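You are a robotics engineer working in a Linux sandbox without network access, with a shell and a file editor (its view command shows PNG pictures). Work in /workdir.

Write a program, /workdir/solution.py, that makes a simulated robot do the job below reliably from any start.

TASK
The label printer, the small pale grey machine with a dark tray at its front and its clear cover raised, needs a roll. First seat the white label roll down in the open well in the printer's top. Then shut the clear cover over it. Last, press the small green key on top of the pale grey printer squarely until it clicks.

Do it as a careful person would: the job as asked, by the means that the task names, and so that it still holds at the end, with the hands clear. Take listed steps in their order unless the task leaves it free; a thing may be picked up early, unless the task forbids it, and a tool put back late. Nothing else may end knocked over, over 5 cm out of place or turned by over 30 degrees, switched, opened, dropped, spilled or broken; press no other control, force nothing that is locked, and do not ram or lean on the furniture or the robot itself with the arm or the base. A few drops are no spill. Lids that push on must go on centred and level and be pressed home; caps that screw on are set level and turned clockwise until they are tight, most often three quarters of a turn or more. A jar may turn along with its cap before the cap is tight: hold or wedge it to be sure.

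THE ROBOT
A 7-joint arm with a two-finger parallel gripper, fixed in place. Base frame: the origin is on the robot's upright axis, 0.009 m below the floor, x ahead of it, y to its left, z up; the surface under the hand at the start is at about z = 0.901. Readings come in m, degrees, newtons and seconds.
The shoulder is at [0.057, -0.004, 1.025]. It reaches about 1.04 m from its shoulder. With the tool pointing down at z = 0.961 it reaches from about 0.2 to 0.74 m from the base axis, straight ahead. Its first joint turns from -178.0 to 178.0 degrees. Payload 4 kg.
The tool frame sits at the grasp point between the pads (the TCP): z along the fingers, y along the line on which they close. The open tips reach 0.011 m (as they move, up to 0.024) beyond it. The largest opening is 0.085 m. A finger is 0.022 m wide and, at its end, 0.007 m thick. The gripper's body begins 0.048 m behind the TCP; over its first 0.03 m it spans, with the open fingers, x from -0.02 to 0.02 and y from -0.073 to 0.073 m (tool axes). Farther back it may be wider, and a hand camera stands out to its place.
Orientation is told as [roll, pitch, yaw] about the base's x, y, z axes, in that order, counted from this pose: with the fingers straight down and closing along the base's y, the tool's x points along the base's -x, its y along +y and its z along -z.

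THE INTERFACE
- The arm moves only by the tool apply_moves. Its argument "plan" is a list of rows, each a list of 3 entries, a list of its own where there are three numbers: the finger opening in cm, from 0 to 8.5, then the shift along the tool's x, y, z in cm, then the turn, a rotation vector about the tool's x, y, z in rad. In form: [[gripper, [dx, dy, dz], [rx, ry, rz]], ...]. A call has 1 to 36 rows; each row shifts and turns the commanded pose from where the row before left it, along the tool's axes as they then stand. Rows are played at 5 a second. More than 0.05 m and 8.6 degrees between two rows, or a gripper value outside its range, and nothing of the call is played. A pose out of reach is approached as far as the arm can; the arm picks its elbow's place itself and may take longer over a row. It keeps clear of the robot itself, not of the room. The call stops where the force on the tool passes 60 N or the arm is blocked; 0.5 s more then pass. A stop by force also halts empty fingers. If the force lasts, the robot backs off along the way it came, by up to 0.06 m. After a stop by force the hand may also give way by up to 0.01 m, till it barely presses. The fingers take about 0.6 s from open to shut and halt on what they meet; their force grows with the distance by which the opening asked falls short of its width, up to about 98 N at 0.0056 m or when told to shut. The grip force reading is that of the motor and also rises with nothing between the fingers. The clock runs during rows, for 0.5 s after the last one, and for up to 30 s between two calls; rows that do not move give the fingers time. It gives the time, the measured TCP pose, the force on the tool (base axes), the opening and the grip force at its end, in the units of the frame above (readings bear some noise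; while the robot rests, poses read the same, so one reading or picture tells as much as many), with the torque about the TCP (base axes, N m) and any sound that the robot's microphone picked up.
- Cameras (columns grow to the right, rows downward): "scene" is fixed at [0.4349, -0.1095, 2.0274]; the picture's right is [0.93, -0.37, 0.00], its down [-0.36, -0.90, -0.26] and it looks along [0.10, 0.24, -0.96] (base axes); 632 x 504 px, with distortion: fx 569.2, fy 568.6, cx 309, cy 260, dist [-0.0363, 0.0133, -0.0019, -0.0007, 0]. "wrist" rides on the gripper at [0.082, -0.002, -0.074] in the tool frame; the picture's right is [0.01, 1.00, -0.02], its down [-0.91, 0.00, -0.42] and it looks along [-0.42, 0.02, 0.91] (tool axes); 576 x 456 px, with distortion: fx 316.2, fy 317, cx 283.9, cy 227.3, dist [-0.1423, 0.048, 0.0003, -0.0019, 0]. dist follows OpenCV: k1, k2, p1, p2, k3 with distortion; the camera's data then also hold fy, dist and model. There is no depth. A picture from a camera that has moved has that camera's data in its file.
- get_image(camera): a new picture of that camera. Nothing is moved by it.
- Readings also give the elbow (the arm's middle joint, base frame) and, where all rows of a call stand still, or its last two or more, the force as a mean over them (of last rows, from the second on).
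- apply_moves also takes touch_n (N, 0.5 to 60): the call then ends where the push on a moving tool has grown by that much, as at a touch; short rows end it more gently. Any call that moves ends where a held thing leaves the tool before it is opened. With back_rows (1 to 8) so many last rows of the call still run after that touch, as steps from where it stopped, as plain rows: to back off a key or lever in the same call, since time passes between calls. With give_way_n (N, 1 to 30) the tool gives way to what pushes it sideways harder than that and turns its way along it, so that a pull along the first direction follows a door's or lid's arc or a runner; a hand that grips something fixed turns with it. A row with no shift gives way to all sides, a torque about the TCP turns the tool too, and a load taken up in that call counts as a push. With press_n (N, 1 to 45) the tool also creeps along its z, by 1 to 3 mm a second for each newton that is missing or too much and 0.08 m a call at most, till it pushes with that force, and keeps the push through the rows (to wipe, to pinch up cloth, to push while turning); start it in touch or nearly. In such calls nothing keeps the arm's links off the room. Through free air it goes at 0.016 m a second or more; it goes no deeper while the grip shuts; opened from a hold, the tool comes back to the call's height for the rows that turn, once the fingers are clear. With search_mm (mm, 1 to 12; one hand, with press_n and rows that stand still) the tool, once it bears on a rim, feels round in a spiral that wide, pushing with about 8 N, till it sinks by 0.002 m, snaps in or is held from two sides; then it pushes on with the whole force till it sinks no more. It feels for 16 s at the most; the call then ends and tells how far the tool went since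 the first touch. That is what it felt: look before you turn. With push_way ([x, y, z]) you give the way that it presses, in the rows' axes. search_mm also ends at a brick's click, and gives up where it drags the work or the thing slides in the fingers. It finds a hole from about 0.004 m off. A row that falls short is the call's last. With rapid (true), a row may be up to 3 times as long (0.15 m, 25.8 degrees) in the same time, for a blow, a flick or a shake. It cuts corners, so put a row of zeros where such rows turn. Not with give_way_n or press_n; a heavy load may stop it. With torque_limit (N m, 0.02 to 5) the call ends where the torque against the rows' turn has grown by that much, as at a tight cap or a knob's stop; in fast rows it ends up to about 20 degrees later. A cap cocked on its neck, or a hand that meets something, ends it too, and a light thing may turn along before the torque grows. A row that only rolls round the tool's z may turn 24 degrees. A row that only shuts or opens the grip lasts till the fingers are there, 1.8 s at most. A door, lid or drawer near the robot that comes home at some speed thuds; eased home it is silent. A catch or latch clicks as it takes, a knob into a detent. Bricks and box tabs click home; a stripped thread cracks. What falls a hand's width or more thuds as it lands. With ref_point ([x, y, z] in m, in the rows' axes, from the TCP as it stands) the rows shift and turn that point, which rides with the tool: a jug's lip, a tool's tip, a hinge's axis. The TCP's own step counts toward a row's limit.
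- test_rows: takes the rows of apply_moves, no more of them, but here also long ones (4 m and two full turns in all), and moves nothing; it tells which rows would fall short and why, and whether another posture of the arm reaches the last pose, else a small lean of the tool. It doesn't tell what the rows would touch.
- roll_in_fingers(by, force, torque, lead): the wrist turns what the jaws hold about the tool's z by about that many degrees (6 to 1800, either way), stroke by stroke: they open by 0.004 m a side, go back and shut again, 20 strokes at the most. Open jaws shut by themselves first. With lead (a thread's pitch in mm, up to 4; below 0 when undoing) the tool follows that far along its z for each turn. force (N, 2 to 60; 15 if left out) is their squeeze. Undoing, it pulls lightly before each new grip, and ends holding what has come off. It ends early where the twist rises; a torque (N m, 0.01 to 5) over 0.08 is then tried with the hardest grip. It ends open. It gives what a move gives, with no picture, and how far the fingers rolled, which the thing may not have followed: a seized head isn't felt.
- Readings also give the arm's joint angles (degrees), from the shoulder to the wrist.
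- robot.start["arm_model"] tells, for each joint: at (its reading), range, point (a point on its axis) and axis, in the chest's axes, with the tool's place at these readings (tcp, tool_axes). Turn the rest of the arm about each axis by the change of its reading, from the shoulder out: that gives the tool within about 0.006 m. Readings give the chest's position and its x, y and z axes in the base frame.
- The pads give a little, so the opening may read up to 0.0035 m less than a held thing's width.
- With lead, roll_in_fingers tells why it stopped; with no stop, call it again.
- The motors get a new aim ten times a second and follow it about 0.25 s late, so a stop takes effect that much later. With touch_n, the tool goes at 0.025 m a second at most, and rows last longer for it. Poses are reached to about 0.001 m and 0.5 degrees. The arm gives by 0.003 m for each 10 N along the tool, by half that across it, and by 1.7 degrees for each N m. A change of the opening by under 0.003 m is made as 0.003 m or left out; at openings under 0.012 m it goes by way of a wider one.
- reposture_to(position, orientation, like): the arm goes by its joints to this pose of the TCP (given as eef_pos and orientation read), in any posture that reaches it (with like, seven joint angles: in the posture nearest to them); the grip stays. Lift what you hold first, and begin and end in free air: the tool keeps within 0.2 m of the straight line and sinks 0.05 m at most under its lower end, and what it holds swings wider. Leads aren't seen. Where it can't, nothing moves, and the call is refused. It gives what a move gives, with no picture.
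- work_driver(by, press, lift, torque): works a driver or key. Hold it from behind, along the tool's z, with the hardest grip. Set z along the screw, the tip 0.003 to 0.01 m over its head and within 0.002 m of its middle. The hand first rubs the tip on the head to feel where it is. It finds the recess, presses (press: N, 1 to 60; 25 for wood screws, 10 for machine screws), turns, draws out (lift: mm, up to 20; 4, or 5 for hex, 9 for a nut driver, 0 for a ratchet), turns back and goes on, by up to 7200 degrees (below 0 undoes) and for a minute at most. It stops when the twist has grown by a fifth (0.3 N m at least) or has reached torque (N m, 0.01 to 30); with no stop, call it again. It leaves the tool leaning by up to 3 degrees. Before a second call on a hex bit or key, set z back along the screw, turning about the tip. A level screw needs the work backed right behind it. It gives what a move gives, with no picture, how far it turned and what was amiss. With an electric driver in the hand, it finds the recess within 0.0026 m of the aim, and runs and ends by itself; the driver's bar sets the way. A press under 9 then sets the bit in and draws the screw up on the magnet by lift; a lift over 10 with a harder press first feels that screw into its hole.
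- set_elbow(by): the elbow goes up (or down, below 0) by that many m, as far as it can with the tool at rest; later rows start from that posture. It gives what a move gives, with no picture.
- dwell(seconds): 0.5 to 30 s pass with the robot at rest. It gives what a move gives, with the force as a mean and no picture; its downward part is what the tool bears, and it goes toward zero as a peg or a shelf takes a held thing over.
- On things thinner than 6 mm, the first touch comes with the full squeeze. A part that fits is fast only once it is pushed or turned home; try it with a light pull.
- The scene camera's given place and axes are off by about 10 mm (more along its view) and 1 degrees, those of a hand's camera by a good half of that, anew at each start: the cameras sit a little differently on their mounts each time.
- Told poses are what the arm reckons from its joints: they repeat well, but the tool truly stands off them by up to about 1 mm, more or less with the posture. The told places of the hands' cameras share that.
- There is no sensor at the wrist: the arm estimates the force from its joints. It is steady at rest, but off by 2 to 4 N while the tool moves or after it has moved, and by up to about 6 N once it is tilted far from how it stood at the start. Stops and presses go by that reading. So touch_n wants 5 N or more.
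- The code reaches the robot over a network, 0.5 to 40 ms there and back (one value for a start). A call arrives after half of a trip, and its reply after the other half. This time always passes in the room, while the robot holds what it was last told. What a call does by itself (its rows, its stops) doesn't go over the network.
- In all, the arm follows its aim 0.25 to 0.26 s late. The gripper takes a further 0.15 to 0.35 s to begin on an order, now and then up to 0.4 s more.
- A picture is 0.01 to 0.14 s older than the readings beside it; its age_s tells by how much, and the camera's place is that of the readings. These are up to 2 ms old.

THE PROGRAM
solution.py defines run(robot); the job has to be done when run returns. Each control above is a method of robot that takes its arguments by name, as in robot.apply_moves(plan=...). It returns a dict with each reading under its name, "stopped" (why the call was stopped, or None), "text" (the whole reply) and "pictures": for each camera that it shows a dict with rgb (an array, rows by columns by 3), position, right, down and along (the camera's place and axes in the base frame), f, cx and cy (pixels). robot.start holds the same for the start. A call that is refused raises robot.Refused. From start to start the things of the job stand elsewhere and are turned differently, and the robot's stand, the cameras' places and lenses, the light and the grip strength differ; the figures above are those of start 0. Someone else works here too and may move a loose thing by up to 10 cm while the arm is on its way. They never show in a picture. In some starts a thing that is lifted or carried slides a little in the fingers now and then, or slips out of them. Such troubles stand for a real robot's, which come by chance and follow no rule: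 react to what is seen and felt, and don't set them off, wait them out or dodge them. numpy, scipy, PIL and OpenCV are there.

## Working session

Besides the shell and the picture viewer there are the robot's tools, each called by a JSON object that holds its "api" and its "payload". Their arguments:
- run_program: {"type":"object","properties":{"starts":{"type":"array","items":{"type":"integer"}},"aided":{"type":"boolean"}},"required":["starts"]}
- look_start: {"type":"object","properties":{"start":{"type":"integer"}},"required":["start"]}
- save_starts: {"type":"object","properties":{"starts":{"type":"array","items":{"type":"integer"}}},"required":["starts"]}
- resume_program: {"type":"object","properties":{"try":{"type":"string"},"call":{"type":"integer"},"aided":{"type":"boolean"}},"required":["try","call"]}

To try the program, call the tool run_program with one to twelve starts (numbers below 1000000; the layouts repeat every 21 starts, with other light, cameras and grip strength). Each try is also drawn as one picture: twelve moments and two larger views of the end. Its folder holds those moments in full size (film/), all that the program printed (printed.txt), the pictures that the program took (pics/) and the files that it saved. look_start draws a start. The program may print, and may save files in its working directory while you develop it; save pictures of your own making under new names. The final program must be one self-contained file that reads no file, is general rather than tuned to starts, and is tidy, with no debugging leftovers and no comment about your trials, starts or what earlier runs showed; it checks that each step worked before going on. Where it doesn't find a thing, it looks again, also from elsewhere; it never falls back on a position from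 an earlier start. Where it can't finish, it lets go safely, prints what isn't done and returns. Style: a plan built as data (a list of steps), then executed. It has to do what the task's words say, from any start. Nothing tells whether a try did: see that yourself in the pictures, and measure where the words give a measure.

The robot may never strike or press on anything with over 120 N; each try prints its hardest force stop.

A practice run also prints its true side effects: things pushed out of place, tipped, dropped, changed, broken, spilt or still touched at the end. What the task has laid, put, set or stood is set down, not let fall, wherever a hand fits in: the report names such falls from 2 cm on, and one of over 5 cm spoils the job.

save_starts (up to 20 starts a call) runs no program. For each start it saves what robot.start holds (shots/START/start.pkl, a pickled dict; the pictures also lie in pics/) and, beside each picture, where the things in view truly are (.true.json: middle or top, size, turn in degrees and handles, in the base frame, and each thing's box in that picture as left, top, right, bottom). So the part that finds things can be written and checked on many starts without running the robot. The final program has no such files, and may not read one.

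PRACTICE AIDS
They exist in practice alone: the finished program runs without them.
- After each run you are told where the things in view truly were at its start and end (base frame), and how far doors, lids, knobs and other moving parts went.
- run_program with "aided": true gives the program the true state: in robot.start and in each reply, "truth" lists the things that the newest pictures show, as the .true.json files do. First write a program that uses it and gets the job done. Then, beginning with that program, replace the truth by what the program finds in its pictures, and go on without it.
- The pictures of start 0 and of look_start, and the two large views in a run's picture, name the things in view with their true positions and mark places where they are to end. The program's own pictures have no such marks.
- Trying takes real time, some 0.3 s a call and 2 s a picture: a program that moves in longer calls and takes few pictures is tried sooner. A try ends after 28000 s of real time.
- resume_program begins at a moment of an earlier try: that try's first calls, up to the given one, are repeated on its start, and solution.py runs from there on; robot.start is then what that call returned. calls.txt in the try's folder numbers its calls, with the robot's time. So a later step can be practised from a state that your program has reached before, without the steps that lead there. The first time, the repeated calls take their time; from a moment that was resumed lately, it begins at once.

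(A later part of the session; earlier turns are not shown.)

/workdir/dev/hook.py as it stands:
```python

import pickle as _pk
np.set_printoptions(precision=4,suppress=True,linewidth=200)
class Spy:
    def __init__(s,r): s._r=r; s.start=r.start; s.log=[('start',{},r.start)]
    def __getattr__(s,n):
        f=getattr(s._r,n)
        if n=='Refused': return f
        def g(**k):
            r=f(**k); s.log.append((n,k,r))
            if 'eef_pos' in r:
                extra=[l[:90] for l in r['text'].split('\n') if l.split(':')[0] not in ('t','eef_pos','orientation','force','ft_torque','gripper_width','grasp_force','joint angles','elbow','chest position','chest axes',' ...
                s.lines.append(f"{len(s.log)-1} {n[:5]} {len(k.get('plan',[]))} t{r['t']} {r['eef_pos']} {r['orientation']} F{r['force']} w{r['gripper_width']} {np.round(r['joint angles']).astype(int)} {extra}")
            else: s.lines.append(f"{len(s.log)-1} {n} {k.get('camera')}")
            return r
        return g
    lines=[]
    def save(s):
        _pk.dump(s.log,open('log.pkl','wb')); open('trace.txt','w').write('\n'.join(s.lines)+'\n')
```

{"api": "run_program", "payload": {"starts": [42,43,47,48,45], "aided": true}}

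```text
start 42: the program ran to its end; ended at 214 s after 124 calls; force stops 0; side effects: none; picture: runs/012_start42/film.png
truly, at the start (base frame, m): label roll middle [0.369, 0.075, 0.929], turned -59.0 degrees; label roll well top [0.807, 0.11, 0.945], turned -85.0 degrees; label roll cover middle [0.861, 0.114, 1.05], turned to 91.5 degrees (shut 0.0, open 100.0); print key middle [0.742, 0.067, 1.009], slid to -0.0 (shut 0.0, open 0.003); rechargeable cell middle [0.52, 0.428, 0.927], turned -85.0 degrees; door key card middle [0.483, 0.252, 0.902], turned -87.0 degrees; rechargeable cell middle [0.516, 0.469, 0.927], turned -85.0 degrees; wrapped lavender soap middle [0.451, 0.168, 0.909], turned -140.0 degrees; rechargeable cell middle [0.512, 0.51, 0.927], turned -85.0 degrees; door key card middle [0.549, 0.263, 0.902], turned -88.0 degrees; rechargeable cell middle [0.508, 0.552, 0.927], turned -85.0 degrees; guest shower gel bottle middle [0.457, 0.087, 0.944], turned -52.0 degrees; wrapped lavender soap middle [0.534, 0.16, 0.909], turned -63.0 degrees
truly, at the end (base frame, m): label roll middle [0.803, 0.11, 0.973], turned -85.0 degrees; label roll cover middle [0.807, 0.11, 1.017], turned to -0.0 degrees (shut 0.0, open 100.0); print key middle [0.742, 0.067, 1.009], slid to -0.0 (shut 0.0, open 0.003); guest shower gel bottle middle [0.551, 0.075, 0.944], turned -84.0 degrees; guest shampoo bottle middle [0.555, 0.026, 0.944], turned -89.0 degrees; dental kit box middle [0.623, 0.083, 0.912], turned -87.0 degrees; label printer middle [0.756, 0.105, 0.953], turned -85.0 degrees; wrapped lavender soap middle [0.534, 0.16, 0.909], turned -63.0 degrees; guest shampoo bottle middle [0.477, 0.014, 0.944], turned -88.0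 degrees; guest shower gel bottle middle [0.457, 0.087, 0.944], turned -52.0 degrees; door key card middle [0.627, 0.25, 0.902], turned -89.0 degrees; card write key middle [0.753, 0.266, 0.941], slid to -0.0 (shut 0.0, open 0.003); door key card middle [0.549, 0.263, 0.902], turned -88.0 degrees; wrapped lavender soap middle [0.451, 0.168, 0.909], turned -140.0 degrees; door key card middle [0.483, 0.252, 0.902], turned -87.0 degrees; flat number dial middle [0.835, 0.277, 0.947], turned to 60.0 degrees (shut 0.0, open 180.0)
truly, parts that move: label roll cover turns from 0 (shut) to 100 (open) degrees: 91.5 at the start, -0 to 91.5 on the way, -0 at the end; print key slides from 0 (shut) to 3 (open) mm: -0 at the start, -0 to 3.1 on the way, -0 at the end; card write key slides from 0 (shut) to 3 (open) mm: -0 at the start, -0 to -0 on the way, -0 at the end; flat number dial turns from 0 (shut) to 180 (open) degrees: 60 at the start, 60 to 60 on the way, 60 at the end; uv box lid turns from 0 (shut) to 92 (open) degrees: -0 at the start, -0 to -0 on the way, -0 at the end; flat one key fob turns from -100 (shut) to 100 (open) degrees: 0 at the start, 0 to 0 on the way, 0 at the end
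SCENARIO upright
Done: the roll is seated, the cover is shut and the key has clicked.

start 43: the program ran to its end; ended at 173 s after 111 calls; force stops 0; side effects: none; picture: runs/012_start43/film.png
truly, at the start (base frame, m): label roll middle [0.372, -0.039, 0.839], turned -133.0 degrees; label roll well top [0.756, -0.052, 0.854], turned -92.0 degrees; label roll cover middle [0.81, -0.054, 0.949], turned to 97.5 degrees (shut 0.0, open 100.0); print key middle [0.691, -0.083, 0.913], slid to -0.0 (shut 0.0, open 0.003); guest shampoo bottle middle [0.443, -0.096, 0.854], turned -88.0 degrees; guest shower gel bottle middle [0.466, -0.041, 0.854], turned -94.0 degrees; guest shampoo bottle middle [0.516, -0.098, 0.854], turned -96.0 degrees; guest shower gel bottle middle [0.519, -0.053, 0.854], turned -91.0 degrees; wrapped lavender soap middle [0.442, 0.02, 0.821], turned -114.0 degrees; wrapped lavender soap middle [0.514, 0.02, 0.821], turned -77.0 degrees; dental kit box middle [0.585, -0.055, 0.823], turned -94.0 degrees; guest tray middle [0.511, -0.253, 0.825], turned -92.0 degrees; door key card middle [0.478, 0.116, 0.814], turned -95.0 degrees; door key card middle [0.538, 0.124, 0.814], turned -86.0 degrees; door key card middle [0.607, 0.097, 0.814], turned -92.0 degrees
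truly, at the end (base frame, m): label roll middle [0.753, -0.052, 0.88], turned -92.0 degrees; label roll cover middle [0.756, -0.052, 0.92], turned to -0.0 degrees (shut 0.0, open 100.0); print key middle [0.691, -0.083, 0.913], slid to -0.0 (shut 0.0, open 0.003); guest shower gel bottle middle [0.519, -0.053, 0.854], turned -91.0 degrees; guest shampoo bottle middle [0.516, -0.098, 0.854], turned -96.0 degrees; dental kit box middle [0.585, -0.055, 0.823], turned -94.0 degrees; label printer middle [0.71, -0.05, 0.861], turned -92.0 degrees; guest shower gel bottle middle [0.466, -0.041, 0.854], turned -94.0 degrees; wrapped lavender soap middle [0.514, 0.02, 0.821], turned -77.0 degrees; guest shampoo bottle middle [0.443, -0.096, 0.854], turned -88.0 degrees; door key card middle [0.607, 0.097, 0.814], turned -92.0 degrees; card write key middle [0.725, 0.097, 0.851], slid to -0.0 (shut 0.0, open 0.003); wrapped lavender soap middle [0.442, 0.02, 0.821], turned -114.0 degrees; door key card middle [0.538, 0.124, 0.814], turned -86.0 degrees; door key card middle [0.478, 0.116, 0.814], turned -95.0 degrees; label printer plug middle [0.908, -0.077, 0.976], turned -92.0 degrees
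truly, parts that move: label roll cover turns from 0 (shut) to 100 (open) degrees: 97.5 at the start, -0 to 97.5 on the way, -0 at the end; print key slides from 0 (shut) to 3 (open) mm: -0 at the start, -0 to 2.9 on the way, -0 at the end; card write key slides from 0 (shut) to 3 (open) mm: -0 at the start, -0 to -0 on the way, -0 at the end; flat number dial turns from 0 (shut) to 180 (open) degrees: 60 at the start, 60 to 60 on the way, 60 at the end; uv box lid turns from 0 (shut) to 92 (open) degrees: -0 at the start, -0 to -0 on the way, -0 at the end
SCENARIO bottle
Done: the roll is seated, the cover is shut and the key has clicked.

start 47: the program ran to its end; ended at 155 s after 106 calls; force stops 0; side effects: none; picture: runs/012_start47/film.png
truly, at the start (base frame, m): label roll middle [0.433, -0.017, 0.826], turned 43.0 degrees; label roll well top [0.808, 0.048, 0.84], turned -85.0 degrees; label roll cover middle [0.858, 0.052, 0.934], turned to 93.3 degrees (shut 0.0, open 100.0); print key middle [0.75, 0.009, 0.898], slid to -0.0 (shut 0.0, open 0.003); rechargeable cell middle [0.55, 0.331, 0.825], turned -85.0 degrees; door key card middle [0.518, 0.173, 0.802], turned -87.0 degrees; rechargeable cell middle [0.546, 0.368, 0.825], turned -85.0 degrees; rechargeable cell middle [0.543, 0.405, 0.825], turned -85.0 degrees; wrapped lavender soap middle [0.522, 0.085, 0.809], turned -60.0 degrees; door key card middle [0.583, 0.181, 0.802], turned -87.0 degrees; guest shower gel bottle middle [0.507, 0.015, 0.841], turned -63.0 degrees; rechargeable cell middle [0.539, 0.442, 0.825], turned -85.0 degrees; wrapped lavender soap middle [0.585, 0.077, 0.809], turned -83.0 degrees; guest shower gel bottle middle [0.58, 0.016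, 0.841], turned -83.0 degrees; door key card middle [0.653, 0.179, 0.802], turned -87.0 degrees; guest shampoo bottle middle [0.507, -0.047, 0.841], turned -37.0 degrees
truly, at the end (base frame, m): label roll middle [0.807, 0.049, 0.866], turned -84.0 degrees; label roll cover middle [0.809, 0.048, 0.905], turned to -0.0 degrees (shut 0.0, open 100.0); print key middle [0.751, 0.01, 0.898], slid to -0.0 (shut 0.0, open 0.003); guest shower gel bottle middle [0.58, 0.016, 0.841], turned -83.0 degrees; guest shampoo bottle middle [0.583, -0.028, 0.841], turned -89.0 degrees; dental kit box middle [0.645, 0.023, 0.81], turned -87.0 degrees; label printer middle [0.764, 0.044, 0.848], turned -84.0 degrees; wrapped lavender soap middle [0.585, 0.077, 0.809], turned -83.0 degrees; guest shower gel bottle middle [0.507, 0.015, 0.841], turned -63.0 degrees; guest shampoo bottle middle [0.507, -0.047, 0.841], turned -37.0 degrees; wrapped lavender soap middle [0.522, 0.085, 0.809], turned -60.0 degrees; card write key middle [0.76, 0.188, 0.837], slid to -0.0 (shut 0.0, open 0.003); door key card middle [0.653, 0.179, 0.802], turned -87.0 degrees; door key card middle [0.583, 0.181, 0.802], turned -87.0 degrees; door key card middle [0.518, 0.173, 0.802], turned -87.0 degrees; label printer plug middle [0.958, 0.043, 0.959], turned -85.0 degrees
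truly, parts that move: label roll cover turns from 0 (shut) to 100 (open) degrees: 93.3 at the start, -0 to 93.3 on the way, -0 at the end; print key slides from 0 (shut) to 3 (open) mm: -0 at the start, -0 to 2.8 on the way, -0 at the end; card write key slides from 0 (shut) to 3 (open) mm: -0 at the start, -0 to -0 on the way, -0 at the end; uv box lid turns from 0 (shut) to 92 (open) degrees: -0 at the start, -0 to -0 on the way, -0 at the end; flat number dial turns from 0 (shut) to 180 (open) degrees: 60 at the start, 60 to 60 on the way, 60 at the end; remote's power button slides from 0 (shut) to 1 (open) mm: -0 at the start, -0 to -0 on the way, -0 at the end
SCENARIO near
scen the roll is no longer where it was seen
Done: the roll is seated, the cover is shut and the key has clicked.

start 48: the program ran to its end; ended at 165 s after 110 calls; force stops 0; side effects: none; picture: runs/012_start48/film.png
truly, at the start (base frame, m): label roll middle [0.402, -0.097, 0.813], turned -177.0 degrees; label roll well top [0.798, -0.11, 0.827], turned -94.0 degrees; label roll cover middle [0.845, -0.114, 0.921], turned to 89.8 degrees (shut 0.0, open 100.0); print key middle [0.734, -0.139, 0.884], slid to -0.0 (shut 0.0, open 0.003); guest shampoo bottle middle [0.517, -0.148, 0.827], turned -90.0 degrees; guest shower gel bottle middle [0.501, -0.086, 0.827], turned -79.0 degrees; guest tray middle [0.54, -0.301, 0.798], turned -93.0 degrees; guest shampoo bottle middle [0.564, -0.149, 0.827], turned -98.0 degrees; guest shower gel bottle middle [0.568, -0.105, 0.827], turned -93.0 degrees
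truly, at the end (base frame, m): label roll middle [0.799, -0.11, 0.853], turned -94.0 degrees; label roll well top [0.798, -0.11, 0.827], turned -94.0 degrees; label roll cover middle [0.798, -0.11, 0.891], turned to -0.0 degrees (shut 0.0, open 100.0); print key middle [0.734, -0.139, 0.884], slid to -0.0 (shut 0.0, open 0.003); guest shower gel bottle middle [0.568, -0.105, 0.827], turned -93.0 degrees; guest shampoo bottle middle [0.564, -0.149, 0.827], turned -98.0 degrees; dental kit box middle [0.632, -0.108, 0.797], turned -96.0 degrees; label printer middle [0.753, -0.107, 0.834], turned -94.0 degrees; wrapped lavender soap middle [0.582, -0.045, 0.796], turned -93.0 degrees; guest shampoo bottle middle [0.517, -0.148, 0.827], turned -90.0 degrees; guest shower gel bottle middle [0.501, -0.086, 0.827], turned -79.0 degrees; card write key middle [0.772, 0.035, 0.824], slid to -0.0 (shut 0.0, open 0.003); door key card middle [0.658, 0.056, 0.789], turned -93.0 degrees; door key card middle [0.587, 0.046, 0.789], turned -90.0 degrees; wrapped lavender soap middle [0.486, -0.013, 0.796], turned -41.0 degrees; door key card middle [0.533, 0.06, 0.789], turned -96.0 degrees
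truly, parts that move: label roll cover turns from 0 (shut) to 100 (open) degrees: 89.8 at the start, -0 to 89.8 on the way, -0 at the end; print key slides from 0 (shut) to 3 (open) mm: -0 at the start, -0 to 2.8 on the way, -0 at the end; card write key slides from 0 (shut) to 3 (open) mm: -0 at the start, -0 to -0 on the way, -0 at the end; uv box lid turns from 0 (shut) to 92 (open) degrees: -0 at the start, -0 to -0 on the way, -0 at the end; flat number dial turns from 0 (shut) to 180 (open) degrees: 60 at the start, 60 to 60 on the way, 60 at the end; uv start key slides from 0 (shut) to 3 (open) mm: -0 at the start, -0 to -0 on the way, -0 at the end; flat one key fob turns from -100 (shut) to 100 (open) degrees: 0 at the start, 0 to 0 on the way, 0 at the end; flat two key fob turns from -100 (shut) to 100 (open) degrees: 0 at the start, 0 to 0 on the way, 0 at the end
SCENARIO tray
scen the roll has slipped out of the fingers
Done: the roll is seated, the cover is shut and the key has clicked.

start 45: the program ran to its end; ended at 166 s after 111 calls; force stops 0; side effects: none; picture: runs/012_start45/film.png
truly, at the start (base frame, m): label roll middle [0.212, -0.316, 0.821], turned 127.0 degrees; label roll well top [0.485, -0.66, 0.835], turned -141.0 degrees; label roll cover middle [0.515, -0.698, 0.93], turned to 90.3 degrees (shut 0.0, open 100.0); print key middle [0.42, -0.633, 0.893], slid to -0.0 (shut 0.0, open 0.003)
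truly, at the end (base frame, m): label roll middle [0.483, -0.658, 0.861], turned -141.0 degrees; label roll cover middle [0.485, -0.661, 0.9], turned to -0.0 degrees (shut 0.0, open 100.0); print key middle [0.42, -0.633, 0.893], slid to -0.0 (shut 0.0, open 0.003); guest shower gel bottle middle [0.33, -0.487, 0.833], turned -140.0 degrees; guest shampoo bottle middle [0.295, -0.515, 0.833], turned -145.0 degrees; dental kit box middle [0.372, -0.537, 0.804], turned -143.0 degrees; label printer middle [0.456, -0.625, 0.842], turned -141.0 degrees; guest shampoo bottle middle [0.264, -0.48, 0.833], turned -137.0 degrees; guest shower gel bottle middle [0.279, -0.434, 0.833], turned -125.0 degrees; wrapped lavender soap middle [0.406, -0.429, 0.803], turned -120.0 degrees; wrapped lavender soap middle [0.324, -0.39, 0.817], turned -136.0 degrees; card write key middle [0.575, -0.541, 0.832], slid to -0.0 (shut 0.0, open 0.003); door key card middle [0.51, -0.439, 0.796], turned -146.0 degrees; door key card middle [0.461, -0.387, 0.796], turned -143.0 degrees; door key card middle [0.427, -0.347, 0.796], turned -143.0 degrees; label printer plug middle [0.565, -0.788, 0.955], turned -141.0 degrees
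truly, parts that move: label roll cover turns from 0 (shut) to 100 (open) degrees: 90.3 at the start, -0 to 91.4 on the way, -0 at the end; print key slides from 0 (shut) to 3 (open) mm: -0 at the start, -0 to 2.8 on the way, -0 at the end; card write key slides from 0 (shut) to 3 (open) mm: -0 at the start, -0 to -0 on the way, -0 at the end; flat number dial turns from 0 (shut) to 180 (open) degrees: 60 at the start, 60 to 60 on the way, 60 at the end; uv box lid turns from 0 (shut) to 92 (open) degrees: -0 at the start, -0 to -0 on the way, -0 at the end
SCENARIO ptray
Could not pick up the roll: the roll is no longer where it was seen
Done: the roll is seated, the cover is shut and the key has clicked.
```

```bash
cd /workdir && cat dev/build.sh && wc -l src/*.py && cat src/p0_head.py src/p1_printer.py
```

```text
#!/bin/bash
cd /workdir
if [ "$1" = final ]; then cat src/p*.py | grep -v '#DEV$' > solution.py
else cat src/p*.py dev/hook.py dev/hook2.py $2 > solution.py; fi
python3 -m py_compile solution.py && wc -l solution.py
   82 src/p0_head.py
  293 src/p1_printer.py
  159 src/p2_roll.py
  152 src/p3_arm.py
  468 src/p4_job.py
 1154 total
"""Load the label printer: seat the roll in the well, shut the clear cover, press the green key."""
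from collections import namedtuple

import cv2
import numpy as np
from scipy import ndimage
from scipy.optimize import least_squares
from scipy.spatial import cKDTree
from scipy.spatial.transform import Rotation

UP = np.array([0.0, 0.0, 1.0])
TOOL_DOWN = np.diag([-1.0, 1.0, -1.0])


class Failed(Exception):
    """A step did not work out."""


class RollLost(Failed):
    """The roll is neither in the hand nor where it should be."""


# ---------------------------------------------------------------- geometry

def turn(axis, degrees):
    return Rotation.from_euler(axis, degrees, degrees=True).as_matrix()


def rotation_vector(matrix):
    return Rotation.from_matrix(matrix).as_rotvec()


def rotation_matrix(vector):
    return Rotation.from_rotvec(vector).as_matrix()


def direction(heading):
    return turn("z", heading)[:, 0]


def heading_of(vector):
    return float(np.degrees(np.arctan2(vector[1], vector[0])))


def wrap(degrees, period=360.0):
    return (degrees + period / 2) % period - period / 2


def attitude(heading, lean, spin=0.0):
    """Tool axes with the fingers leaning toward a heading; without spin the camera is on that side."""
    return turn("z", heading) @ turn("y", -lean) @ turn("z", 180 + spin) @ TOOL_DOWN


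def raised(pose, height):
    return pose[0] + UP * height, pose[1]


# ---------------------------------------------------------------- the hand

OPEN = 0.085
PAD_HALF_WIDTH = 0.011
PAD_RUBBER = 0.0014


def tip_reach(opening):
    """How far the fingertips stand beyond the TCP."""
    return float(np.interp(opening, [0.0, 0.02, 0.04, 0.064, OPEN], [0.024, 0.0237, 0.022, 0.0175, 0.0114]))


def heel(opening):
    """The edge of the fingertips that is lowest when the tool leans, in tool axes."""
    return np.array([-PAD_HALF_WIDTH, 0.0, tip_reach(opening)])


def hand_points(opening):
    """Points just outside the fingers, the knuckles and the body of the hand, in tool axes."""
    tip, half = tip_reach(opening), opening / 2
    sections = [(0.012, half + 0.008, tip), (0.012, half + 0.015, tip - 0.008), (0.014, half + 0.018, tip - 0.03),
                (0.02, 0.068, tip - 0.046), (0.02, 0.074, -0.07), (0.053, 0.02, -0.08), (0.047, 0.03, -0.15)]
    return np.array([[across * x, side * y, z] for x, y, z in sections for across in (-1, 0, 1) for side in (-1, 1)])


# ---------------------------------------------------------------- pictures

class Camera:
    """A pinhole camera in the base frame."""

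    def __init__(self, position, axes, matrix):
        self.position, self.axes, self.matrix = position, axes, matrix

    def remounted(self, error):
        """The camera after a small shift and turn, given in its own axes."""
        return Camera(self.position + error[:3] @ self.axes, rotation_matrix(error[3:]) @ self.axes, self.matrix)

    def project(self, points):
        seen = (points - self.position) @ self.axes.T @ self.matrix.T
        return seen[..., :2] / np.maximum(seen[..., 2:], 0.005)

    def rays(self, pixels):
        flat = (pixels - self.matrix[:2, 2]) / self.matrix.diagonal()[:2]
        return flat @ self.axes[:2] + self.axes[2]

    def at_height(self, pixels, height):
        rays = self.rays(pixels)
        return self.position + rays * (height - self.position[2]) / rays[..., 2:]


class View:
    """A picture freed of distortion, with its camera as told and as corrected."""

    def __init__(self, picture, mount_error=np.zeros(6)):
        matrix = np.array([[picture["f"], 0, picture["cx"]],
                           [0, picture.get("fy", picture["f"]), picture["cy"]], [0, 0, 1.0]])
        self.told = Camera(np.array(picture["position"], float),
                           np.array([picture["right"], picture["down"], picture["along"]], float), matrix)
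        self.camera = self.told.remounted(mount_error)
        self.size = picture["rgb"].shape[1::-1]
        maps = cv2.initUndistortRectifyMap(matrix, np.array(picture.get("dist", np.zeros(5)), float), None, matrix,
                                           self.size, cv2.CV_32FC1)
        plain = cv2.remap(np.float32(picture["rgb"]), *maps, cv2.INTER_CUBIC, borderMode=cv2.BORDER_REPLICATE)
        self.rgb = np.clip(cv2.GaussianBlur(plain, (0, 0), 0.7), 0, 255)
        self.grey = self.rgb.mean(axis=2)

    def shows(self, pixels):
        return np.all((pixels > 2) & (pixels < np.array(self.size) - 3), axis=-1)


def sample(image, pixels):
    """Interpolated values of a grey or colour image."""
    if image.ndim == 3:
        return np.stack([sample(image[..., c], pixels) for c in range(image.shape[2])], axis=-1)
    return ndimage.map_coordinates(image, [pixels[..., 1], pixels[..., 0]], order=1, mode="nearest")


def find_edges(image, pixels, normals, reach):
    """The strongest edge along each normal and its steepness. In a grey image only a rise counts."""
    steps = np.arange(-reach - 1, reach + 1.01, 0.25)
    profile = sample(image, pixels[:, None] + steps[:, None] * normals[:, None])
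    slope = 4 * ndimage.gaussian_filter1d(profile, 2.0, axis=1, order=1, mode="nearest")[:, 4:-4]
    if image.ndim == 3:
        slope = np.linalg.norm(slope, axis=2)
    return pixels + steps[4:-4][slope.argmax(axis=1), None] * normals, slope.max(axis=1)


def outward_normal(pixels, inside):
    normal = (pixels[-1] - pixels[0])[::-1] * [1, -1]
    return normal * np.sign(normal @ (pixels[0] - inside)) / np.linalg.norm(normal)


def find_line(grey, pixels, inside, reach):
    """The straight border of a dark patch near a row of pixels, as a homogeneous line, or None."""
    if len(pixels) < 10:
        return None
    edge, steepness = find_edges(grey, pixels, np.tile(outward_normal(pixels, inside), (len(pixels), 1)), reach)
    dx, dy, x, y = cv2.fitLine(np.float32(edge), cv2.DIST_L1, 0, 0.01, 0.001).ravel().astype(float)
    line = np.array([dy, -dx, dx * y - dy * x])
    return line if np.median(np.abs(edge @ line[:2] + line[2])) < 0.6 and np.median(steepness) > 2 else None


def silhouette(corners, camera, count):
    """Points of a convex body that form its outline in a picture, their pixels and the outward normals there."""
    hull = cv2.convexHull(np.float32(camera.project(corners)), returnPoints=False).ravel()
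    loop = corners[np.r_[hull, hull[0]]]
    sides = np.diff(camera.project(loop), axis=0)
    lengths = np.linalg.norm(sides, axis=1) + 1e-9
    way = np.r_[0, np.cumsum(lengths)]
    stops = (np.arange(count) + 0.5) * way[-1] / count
    points = np.stack([np.interp(stops, way, column) for column in loop.T], axis=1)
    normals = (sides[:, ::-1] * [1, -1] / lengths[:, None])[np.searchsorted(way, stops) - 1]
    return points, camera.project(points), normals


def likeness(image, camera, corners, shifts=np.zeros((1, 2))):
    """How much a convex body stands out of an image as an even, light patch, for each shift of its outline."""
    _, pixels, normals = silhouette(corners, camera, 40)
    middle = pixels.mean(axis=0)
    gap = max(1.5, 0.09 * np.linalg.norm(pixels - middle, axis=1).mean())
    core = np.vstack([middle + share * (pixels[::2] - middle) for share in (0.2, 0.45, 0.7)])
    inside, outside, core = (sample(image, part + shifts[:, None])
                             for part in (pixels - gap * normals, pixels + gap * normals, core))
    flaws = np.clip(np.percentile(core, 75, axis=1, keepdims=True) - np.hstack([core, inside]) - 0.45, 0, 0.2) / 0.2
    return np.tanh((inside - outside) / 0.2).mean(axis=1) - flaws.mean(axis=1)


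def circle(radius, count):
    angles = np.linspace(0, 2 * np.pi, count, endpoint=False)
    return radius * np.c_[np.cos(angles), np.sin(angles), np.zeros(count)]


def rectangle(half_x, half_y):
    return np.array([[half_x, half_y, 0], [half_x, -half_y, 0], [-half_x, -half_y, 0], [-half_x, half_y, 0]])


def along_sides(corners, count):
    """Points on each side of a polygon, short of its corners."""
    share = np.linspace(0.1, 0.9, count)[:, None]
    return corners[:, None] + share * (np.roll(corners, -1, axis=0) - corners)[:, None]


# ---------------------------------------------------------------- the printer
# Its shape at scale 1, from the middle of the well's rim: x toward the hinge, y to the left, z up.

WELL_HALF = np.array([0.0319, 0.0443])
WELL_DEPTH = 0.059
PRINTER_HEIGHT = 0.1026
KEY_TOP = np.array([-0.0683, -0.0364, 0.0078])
KEY_MIDDLE = KEY_TOP * [1, 1, 0.5]
KEY_RADIUS = 0.009
LAMP = np.array([-0.0683, 0.0364, 0.001])
HINGE = np.array([0.0434, 0.0, 0.003])
TAB_SPAN, TAB_FACES, TAB_SIDES = (0.081, 0.1006), (0.0085, 0.012), (-0.0152, 0.0152)
DECK = np.array([[x, y, 0] for x in (-0.05, -0.062, -0.074) for y in (-0.015, 0, 0.015)])
LANDMARKS = np.vstack([rectangle(*WELL_HALF), KEY_MIDDLE])


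class Printer(namedtuple("Printer", "rim heading scale")):
    def place(self, points):
        return self.rim + self.scale * np.asarray(points) @ turn("z", self.heading).T

    @property
    def back(self):
        return direction(self.heading)

    @property
    def table(self):
        return self.rim[2] - PRINTER_HEIGHT * self.scale

    def on_cover(self, angle, radius, above, side=0.0):
        """Points that ride on the cover, when it is open by angle."""
        points = np.stack(np.broadcast_arrays(-np.asarray(radius), side, above), axis=-1)
        return self.place(HINGE + points @ turn("y", angle).T)


def green_spots(view):
    """Middle and radius, in pixels, of each compact patch of pure green."""
    red, green, blue = np.moveaxis(view.rgb, 2, 0)
    excess = (green - np.maximum(red, blue)) / (green + 25)
    count, labels, stats, _ = cv2.connectedComponentsWithStats(np.uint8(excess > 0.13))
    spots = []
    for label in range(1, count):
        width, height, area = stats[label, 2:]
        if area >= 12 and area > 0.45 * width * height and max(width, height) < 2.2 * min(width, height):
            patch = ndimage.binary_fill_holes(labels == label)
            spots.append((np.argwhere(patch).mean(axis=0)[::-1], np.sqrt(patch.sum() / np.pi)))
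    return spots


def spot_printer(view, scale):
    """The green key that has a pale top with a darker well and a lamp around it, as a rough printer, or None."""
    inner = along_sides(rectangle(*(WELL_HALF - 0.004)), 7).reshape(-1, 3)
    outer = along_sides(rectangle(*(WELL_HALF + 0.004)), 7).reshape(-1, 3)
    points = np.vstack([inner, LAMP + circle(0.001, 4), outer, DECK, LAMP + circle(0.009, 6)])
    pale = np.arange(len(points)) >= len(inner) + 4
    pattern = (pale - pale.mean()) / pale.std()
    headings = np.arange(-180, 180, 2.0)
    offsets = scale * (points - KEY_MIDDLE) @ turn("z", headings[:, None]).transpose(0, 2, 1)
    whiteness = np.log(view.rgb.min(axis=2) + 60)
    best, best_score = None, 0.62
    for pixel, radius in green_spots(view):
        ray = view.camera.rays(pixel)
        for depth in KEY_RADIUS * scale * view.camera.matrix[0, 0] / radius * 1.025 ** np.arange(-14, 17):
            key = view.camera.position + depth * ray
            values = sample(whiteness, view.camera.project(key + offsets))
            level = np.median(values[:, pale], axis=1, keepdims=True)
            values = np.maximum(values, level - 0.25)
            scores = (values * pattern).mean(axis=1) / (values.std(axis=1) + 0.01) * (level[:, 0] > np.log(150))
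            index = scores.argmax()
            if scores[index] > best_score:
                rim = key - scale * turn("z", headings[index]) @ KEY_MIDDLE
                best, best_score = Printer(rim, headings[index], scale), scores[index]
    spot_printer.score = best_score  #DEV
    return best


def read_landmarks(view, rough):
    """Pixels of the well's corners and of the key, or None if the rim isn't clean."""
    pixels = view.camera.project(rough.place(LANDMARKS))
    corners, middle = pixels[:4], pixels[:4].mean(axis=0)
    level = np.median(sample(view.grey, middle + 1.12 * (along_sides(corners, 8) - middle)))
    passes = [(np.maximum(view.grey, 0.85 * level), 2 + 0.04 * np.linalg.norm(corners[0] - corners[1])),
              (view.grey, 1.5)]
    for image, reach in passes:
        lines = [find_line(image, side, middle, reach) for side in along_sides(corners, 30)]
        if any(line is None for line in lines):
            return None
        crossings = np.cross(np.roll(lines, 1, axis=0), lines)
        corners = crossings[:, :2] / crossings[:, 2:]
    return np.vstack([corners, pixels[4]]) if view.shows(corners).all() else None


def read_pads(view, grey, pose):
    """Edges of the open pads' dark faces, as (points in the base frame, line in the picture) pairs."""
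    tip = tip_reach(OPEN)
    edges = np.array([[[PAD_HALF_WIDTH, OPEN / 2 + PAD_RUBBER, tip - 0.026], [PAD_HALF_WIDTH, OPEN / 2 + PAD_RUBBER, tip - 0.005]],
                      [[0.006, OPEN / 2, tip], [-0.006, OPEN / 2, tip]],
                      [[-PAD_HALF_WIDTH, OPEN / 2, tip - 0.005], [-PAD_HALF_WIDTH, OPEN / 2, tip - 0.022]]])
    shifts = np.mgrid[-45:46, -45:46].reshape(2, -1).T
    found = []
    for side in (-1, 1):
        ends = pose[0] + (edges * [1, side, 1]) @ pose[1].T
        pixels = view.told.project(np.linspace(ends[:, 0], ends[:, 1], 20, axis=1))
        middle = pixels.mean(axis=(0, 1))
        normals = np.array([outward_normal(edge, middle) for edge in pixels])[:, None]
        moved = pixels + shifts[:, None, None]
        rise = np.log((sample(grey, moved + 3 * normals) + 10) / (sample(grey, moved - 3 * normals) + 10))
        shift = shifts[np.minimum(rise, 0.5).sum(axis=(1, 2)).argmax()]
        for points, edge in zip(ends, pixels + shift):
            line = find_line(grey, edge[view.shows(edge)], middle + shift, 4)
            if line is not None:
                found.append((points, line))
    return found


def fit_printer(views, landmarks, pads, rough):
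    """The printer, and the error in the hand camera's mounting, that explain the views and the pads in the first."""
    def misfit(x):
        points = Printer(x[:3], x[3], x[4]).place(LANDMARKS)
        cameras = [view.told.remounted(x[5:]) for view in views]
        errors = [(camera.project(points) - pixels).ravel() / 0.6 for camera, pixels in zip(cameras, landmarks)]
        errors += [(cameras[0].project(ends) @ line[:2] + line[2]) / 0.4 for ends, line in pads]
        return np.concatenate(errors + [[(x[4] - 1) / 0.08], x[5:8] / 0.004, x[8:] / 0.008])

    fit = least_squares(misfit, np.r_[rough.rim, rough.heading, rough.scale, np.zeros(6)], x_scale="jac")
    fit_printer.fun = fit.fun  #DEV
    return Printer(fit.x[:3], *fit.x[3:5]), fit.x[5:], np.abs(fit.fun).max()



def track_printer(view, printer):
    """A known printer as it stands now, going by its key and, if that has moved, also by its lamp; or None."""
    headings = printer.heading + np.arange(-60, 60, 0.2)
    turns = printer.scale * turn("z", headings[:, None]).transpose(0, 2, 1)
    rings = [(LAMP - KEY_MIDDLE + circle(radius, 24)) @ turns for radius in (*np.linspace(0.0025, 0.0055, 7), 0.008)]
    paleness = np.log(view.rgb.min(axis=2) + 20)
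    former_key = printer.place(KEY_MIDDLE)
    best, best_score = None, 0.13
    for pixel, radius in green_spots(view):
        key = view.camera.at_height(pixel, former_key[2])
        size = radius * (key - view.camera.position) @ view.camera.axes[2] / view.camera.matrix[0, 0]
        if not 0.8 < size / (KEY_RADIUS * printer.scale) < 1.5:
            continue
        if np.linalg.norm(key - former_key) < 0.005:
            return printer._replace(rim=printer.rim + key - former_key)
        *lamp, deck = sample(paleness, view.camera.project(key + rings))
        level = np.percentile(deck, 15, axis=1)
        scores = (level - np.percentile(np.min(lamp, axis=0), 65, axis=1)) * (level > np.log(120))
        scores = ndimage.gaussian_filter1d(np.maximum(scores, 0), 3)
        if scores.max() > best_score:
            index, best_score = scores.argmax(), scores.max()
            best = Printer(key - KEY_MIDDLE @ turns[index], headings[index], printer.scale)
    track_printer.score = best_score  #DEV
    return best


def cover_angle(view, printer):
    """How far the cover is open, going by the plain dark tab at its edge, or None."""
    tab = np.reshape(np.meshgrid(TAB_SPAN, TAB_FACES, TAB_SIDES), (3, -1))
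    image = np.log(view.rgb + 20)
    deck = np.median(sample(image, view.camera.project(printer.place(DECK))).mean(axis=1))
    shifts = np.mgrid[-2:3, -2:3].reshape(2, -1).T[:, None]
    angles, scores = np.arange(-2.0, 110.0), []
    for angle in angles:
        _, pixels, normals = silhouette(printer.on_cover(angle, *tab), view.camera, 40)
        middle = pixels.mean(axis=0)
        core = np.vstack([middle + share * (pixels[::2] - middle) for share in (0.3, 0.6)])
        inside, outside, core = (sample(image, part + shifts)
                                 for part in (pixels - 1.5 * normals, pixels + 1.5 * normals, core))
        border = np.tanh(np.abs(outside - inside).max(axis=2) / 0.2).mean(axis=1)
        dark = core.mean(axis=(1, 2)) < deck - 0.25
        scores.append(np.max((border - 3 * core.std(axis=1).mean(axis=1)) * dark))
    scores = ndimage.gaussian_filter1d(scores, 0.7, mode="nearest")
    cover_angle.scores = scores  #DEV
    return float(angles[scores.argmax()]) if scores.max() > 0.45 else None
```

```bash
cd /workdir && cat src/p2_roll.py src/p3_arm.py
```

```text
# ---------------------------------------------------------------- the roll

ROLL_LENGTH, ROLL_RADIUS = 0.0642, 0.0287


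class Roll(namedtuple("Roll", "centre axes scale")):
    """A cylinder along the third of its axes."""

    @classmethod
    def lying(cls, centre, heading, scale):
        return cls(centre, turn("z", heading) @ turn("y", 90), scale)

    @property
    def length(self):
        return ROLL_LENGTH * self.scale

    @property
    def radius(self):
        return ROLL_RADIUS * self.scale

    @property
    def heading(self):
        return heading_of(self.axes[:, 2])

    @property
    def upright(self):
        return abs(self.axes[2, 2]) > 0.7

    def seen_from(self, pose):
        """The roll in the axes of a pose."""
        return Roll(pose[1].T @ (self.centre - pose[0]), pose[1].T @ self.axes, self.scale)

    def carried_to(self, pose):
        """The roll, given in the axes of a pose, in the base frame."""
        return Roll(pose[0] + pose[1] @ self.centre, pose[1] @ self.axes, self.scale)

    @property
    def rims(self):
        ends = np.vstack([circle(self.radius, 48) + UP * end * self.length / 2 for end in (-1, 1)])
        return self.centre + ends @ self.axes.T


def white_of(view, printer):
    """The colour that this camera gives to something pale, taken from the printer's top."""
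    colour = np.median(sample(view.rgb, view.camera.project(printer.place(DECK))), axis=0)
    return colour / colour.max()


def whiteness(view, white):
    """High where the picture is both bright and free of colour."""
    balanced = np.log(view.rgb / white + 20)
    lowest = balanced.min(axis=2)
    return np.maximum(lowest - 1.5 * np.maximum(balanced.max(axis=2) - lowest - 0.08, 0), 3.5)


def fit_roll(views, guess, freedom=(0.02, 0.02, 0.02, 0.2, 0.2), reaches=(6, 3, 2)):
    """Draw a roll onto the edges in the views; also gives the least share of its outline that one of them confirms.

    freedom tells how far it may shift along its three axes and turn about the first two."""
    def changed(x):
        return Roll(guess.centre + guess.axes @ x[:3], guess.axes @ rotation_matrix([x[3], x[4], 0]), guess.scale)

    def gaps(x):
        roll = changed(x)
        return np.array([((camera.project(roll.centre + local @ roll.axes.T) - edge) * normals).sum(axis=1)
                         for camera, local, edge, normals in matches])

    change = np.zeros(5)
    for reach in reaches:
        current, matches, sharp = changed(change), [], []
        for view in views:
            points, pixels, normals = silhouette(current.rims, view.camera, 72)
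            edge, steepness = find_edges(view.rgb, pixels, normals, reach)
            matches.append((view.camera, (points - current.centre) @ current.axes, edge, normals))
            sharp.append((steepness > 5) & view.shows(edge))
        change = least_squares(lambda x: np.r_[np.arctan(gaps(x) / (0.4 * reach))[np.array(sharp)], x / freedom],
                               change, x_scale=[0.001, 0.001, 0.001, 0.02, 0.02], max_nfev=15).x
    return changed(change), float(((np.abs(gaps(change)) < 1.1) & sharp).mean(axis=1).min())


def pale_blobs(paleness, radius):
    """Pixels at the middles of pale patches of about this radius, solid or with a hole."""
    disc, plug = (cv2.getStructuringElement(cv2.MORPH_ELLIPSE, (int(share * radius) | 1,) * 2) for share in (0.9, 1.3))
    middles = []
    for image, most in ((paleness, 14), (cv2.morphologyEx(paleness, cv2.MORPH_CLOSE, plug), 10)):
        solid = cv2.morphologyEx(image, cv2.MORPH_OPEN, disc)
        blobs = cv2.GaussianBlur(solid, (0, 0), 0.5 * radius) - cv2.GaussianBlur(solid, (0, 0), 1.2 * radius)
        peaks = np.argwhere((blobs == ndimage.maximum_filter(blobs, int(radius))) & (solid > np.log(110)))
        for peak in sorted(peaks, key=lambda p: -blobs[tuple(p)])[:most]:
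            if all(np.linalg.norm(peak[::-1] - middle) > 0.3 * radius for middle in middles):
                middles.append(peak[::-1])
    return middles


def spot_rolls(view, white, floor, scale, least_score):
    """Rolls that rest at about this height, lying or standing, the likeliest first."""
    paleness, camera = np.float32(whiteness(view, white)), view.camera
    radius = ROLL_RADIUS * scale
    size = radius * camera.matrix[0, 0] * abs(camera.axes[2, 2]) / max(camera.position[2] - floor - radius, 0.08)
    shifts = np.mgrid[-7:8, -7:8].reshape(2, -1).T * 0.08 * size
    found = []
    for pixel in pale_blobs(paleness, size):
        centre = camera.at_height(pixel, floor + radius)
        if (centre - camera.position) @ camera.axes[2] < 0.06:
            continue
        guesses = [Roll.lying(centre, heading, scale) for heading in range(0, 180, 10)]
        guesses.append(Roll(camera.at_height(pixel, floor + ROLL_LENGTH * scale / 2), np.eye(3), scale))
        scores = np.array([likeness(paleness, camera, guess.rims, shifts) for guess in guesses])
        for index in np.argsort(-scores.max(axis=1))[:3]:
            if scores[index].max() > 0.4:
                guess = guesses[index]
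                place = camera.at_height(pixel + shifts[scores[index].argmax()], guess.centre[2])
                freedom = (0.02, 0.02, 0.002, 0.02, 0.02) if guess.upright else (0.002, 0.02, 0.02, 0.3, 0.03)
                roll, support = fit_roll([view], guess._replace(centre=place), freedom, (1.5 + 0.1 * size, 2, 2))
                core_allowance = 0.1 * roll.upright
                found.append((support * (likeness(paleness, camera, roll.rims)[0] + core_allowance), roll))
    rolls = []
    spot_rolls.scores = []  #DEV
    for score, roll in sorted(found, key=lambda pair: -pair[0]):
        if score > least_score and all(np.linalg.norm((roll.centre - other.centre)[:2]) > 0.04 for other in rolls):
            rolls.append(roll)
            spot_rolls.scores.append(round(float(score), 2))  #DEV
    return rolls


def lies_in_well(view, printer):
    """Whether a bright roll lies across the well, sunk so far that the shaded walls show around it."""
    def brightness(points):
        return sample(view.grey, view.camera.project(printer.place(points)))

    deck = np.median(brightness(DECK))
    walls = along_sides(rectangle(*(WELL_HALF - 0.003)), 10)[[0, 1, 3]]
    crest = along_sides(rectangle(0.011, 0.026), 8) + UP * (2 * ROLL_RADIUS - WELL_DEPTH - 0.003)
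    lit = max(np.percentile(brightness(crest + [x, y, 0]), 5)
              for x in (-0.003, 0.003) for y in np.linspace(-0.012, 0.012, 7))
    lies_in_well.values = lit / deck, np.percentile(brightness(walls), 85) / deck  #DEV
    return lit > 0.85 * deck and np.percentile(brightness(walls), 85) < 0.92 * deck


def seen_free(points, views, white, desk_point):
    """Which points are empty for sure, because a view shows bare wood behind them."""
    free = np.zeros(np.shape(points)[:-1], bool)
    ring = desk_point + np.vstack([circle(radius, 40) for radius in (0.06, 0.09, 0.12, 0.15)])
    for view in views:
        balanced = np.log(cv2.GaussianBlur(view.rgb, (0, 0), 1.2) / white + 10)
        tint = balanced - balanced.mean(axis=2, keepdims=True)
        around = sample(tint, view.camera.project(ring))
        brown = around[(around[:, 0] > around[:, 1] + 0.04) & (around[:, 1] > around[:, 2] + 0.04)]
        if len(brown) < 10:
            continue
        wood = np.median(brown, axis=0)
        pixels = view.camera.project(points)
        behind = sample(tint, pixels)
        strength = behind @ wood / (wood @ wood)
        stray = np.linalg.norm(behind - strength[..., None] * wood, axis=-1)
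        free |= view.shows(pixels) & (strength > 0.45) & (stray < 0.09)
    return free


# ---------------------------------------------------------------- the arm

LIGHT_PUSH, HARDEST_PUSH = 8, 52


class Arm:
    """Moves the tool through poses in the base frame and keeps track of the commanded pose."""

    def __init__(self, robot):
        self.robot = robot
        model = robot.start["arm_model"]
        chest = np.array(robot.start["chest position"])
        self.rest_angles = np.array(model["at"])
        self.limits = np.array(model["range"]).T
        self.joint_points = np.array(model["point"]) + chest
        self.joint_axes = np.array(model["axis"])
        self.rest_pose = np.array(model["tcp"]) + chest, np.array(model["tool_axes"]).T
        shoulder, elbow, wrist = self.joint_points[[1, 3, 5]]
        self.shoulder = np.r_[self.joint_points[0, :2], shoulder[2]]
        self.span = np.linalg.norm(elbow - shoulder) + np.linalg.norm(wrist - elbow)
        self.hand_length = np.linalg.norm(self.rest_pose[0] - wrist)
        self.reply = robot.start
        self.aim = self.pose
        self.opening = OPEN
        self.clicks = 0

    @property
    def pose(self):
        return np.array(self.reply["eef_pos"]), turn("xyz", self.reply["orientation"]) @ TOOL_DOWN

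    @property
    def width(self):
        return self.reply["gripper_width"]

    def bearing(self, point):
        return heading_of(point - self.shoulder)

    def radius(self, point):
        return np.linalg.norm((point - self.shoulder)[:2])

    def reaches(self, position, axes, spare=0.02):
        wrist = position - self.hand_length * axes[:, 2]
        return 0.36 * self.span < np.linalg.norm(wrist - self.shoulder) < self.span - spare

    def forward(self, angles):
        position, axes = self.rest_pose
        turns = rotation_matrix(self.joint_axes * np.radians(angles - self.rest_angles)[:, None])
        for point, matrix in zip(self.joint_points[::-1], turns[::-1]):
            position, axes = matrix @ (position - point) + point, matrix @ axes
        return position, axes

    def posture(self, position, axes):
        """Joint angles for a pose, with the elbow up and the wrist not flipped."""
        def misfit(angles):
            there, turned = self.forward(angles)
            return np.r_[100 * (there - position), 30 * rotation_vector(turned @ axes.T), 0.01 * angles[2]]

        bearing = self.bearing(position)
        guess = [bearing, 20, 0, 70, 0, 70, wrap(heading_of(axes[:, 0]) - bearing)]
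        return least_squares(misfit, np.clip(guess, *(0.99 * self.limits)), bounds=self.limits).x

    def reposture(self, position, axes):
        """Go to a pose by the joints; both ends have to lie in free air."""
        orientation = Rotation.from_matrix(axes @ TOOL_DOWN).as_euler("xyz", degrees=True)
        self.reply = self.robot.reposture_to(position=position.tolist(), orientation=orientation.tolist(),
                                             like=self.posture(position, axes).tolist())
        self.aim = position, axes
        self.settle_aim()
        if self.reply["stopped"]:
            raise Failed(self.reply["stopped"])

    def settle_aim(self):
        """In free air the tool stands where it is aimed, up to a small scatter."""
        (position, axes), (aim, aim_axes) = self.pose, self.aim
        shift, twist = position - aim, rotation_vector(aim_axes.T @ axes)
        share = 0.25 if np.linalg.norm(shift) < 0.0025 and np.linalg.norm(twist) < 0.02 else 1.0
        self.aim = aim + share * shift, aim_axes @ rotation_matrix(share * twist)

    def listen(self, reply):
        self.clicks += "click" in str(reply.get("heard", ""))
        return reply

    def picture(self, camera):
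        return self.listen(self.robot.get_image(camera=camera))["pictures"][camera]

    def play(self, rows, **options):
        """Play rows; tell why they stopped, or None."""
        for first in range(0, len(rows), 36):
            self.reply = self.listen(self.robot.apply_moves(plan=rows[first:first + 36], **options))
            if self.reply["stopped"]:
                break
        return self.reply["stopped"]

    def follow(self, poses, step, **options):
        """Go straight from pose to pose, by at most step a row; tell why the tool stopped, or None."""
        position, axes = self.aim
        rows = []
        for goal, goal_axes in poses:
            shift, twist = goal - position, rotation_vector(axes.T @ goal_axes)
            count = int(max(np.linalg.norm(shift) / step, np.linalg.norm(twist) / np.radians(7))) + 1
            for _ in range(count):
                rows.append([100 * self.opening, (100 * axes.T @ shift / count).tolist(), (twist / count).tolist()])
                axes = axes @ rotation_matrix(twist / count)
            position = goal
        self.aim = position, axes
        return self.play(rows, **options)

    def move(self, *poses, step=0.035):
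        """Go through free air."""
        stopped = self.follow(poses, step)
        self.settle_aim()
        if stopped:
            raise Failed(stopped)

    def feel(self, *poses, force=LIGHT_PUSH, step=0.004):
        """Go until the push on the tool has grown by force; tell whether it has."""
        stopped = self.follow(poses, step, touch_n=force)
        if stopped:
            self.settle_aim()
        return bool(stopped)

    def press_home(self, travel, step):
        """Push down harder and harder, yielding sideways, till a click has been heard and the thing bears; ease off."""
        start, rest, push = self.aim, np.array(self.reply["force"]), np.zeros(3)
        for _ in range(40):
            sideways = push * [0.0003, 0.0003, 0] * (push[2] > 5)
            stopped = self.follow([self.shifted(sideways - UP * step)], 2 * step)
            push = self.reply["force"] - rest
            enough = LIGHT_PUSH if self.clicks else HARDEST_PUSH
            if stopped or push[2] > enough or start[0][2] - self.pose[0][2] > travel:
                break
        print("press", push, start[0] - self.pose[0], self.clicks)  #DEV
        self.move(start, step=0.015)

    def shifted(self, shift):
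        return self.aim[0] + shift, self.aim[1]

    def rise_to(self, height):
        """Lift the tool, drawing it in toward the shoulder as far as the reach demands."""
        position, axes = self.shifted(UP * max(height - self.aim[0][2], 0.0))
        inward = -direction(self.bearing(position))
        back = next((b for b in np.arange(0, 0.3, 0.01) if self.reaches(position + b * inward, axes, 0.008)), 0.0)
        if height > self.aim[0][2] + 0.002:
            self.move((position + back * inward, axes), step=0.025)

    def grip(self, opening):
        opening = float(np.clip(opening, 0.0, OPEN))
        if opening != self.opening:
            self.opening = opening
            self.play([[100 * opening, [0, 0, 0], [0, 0, 0]]] * 2)
```

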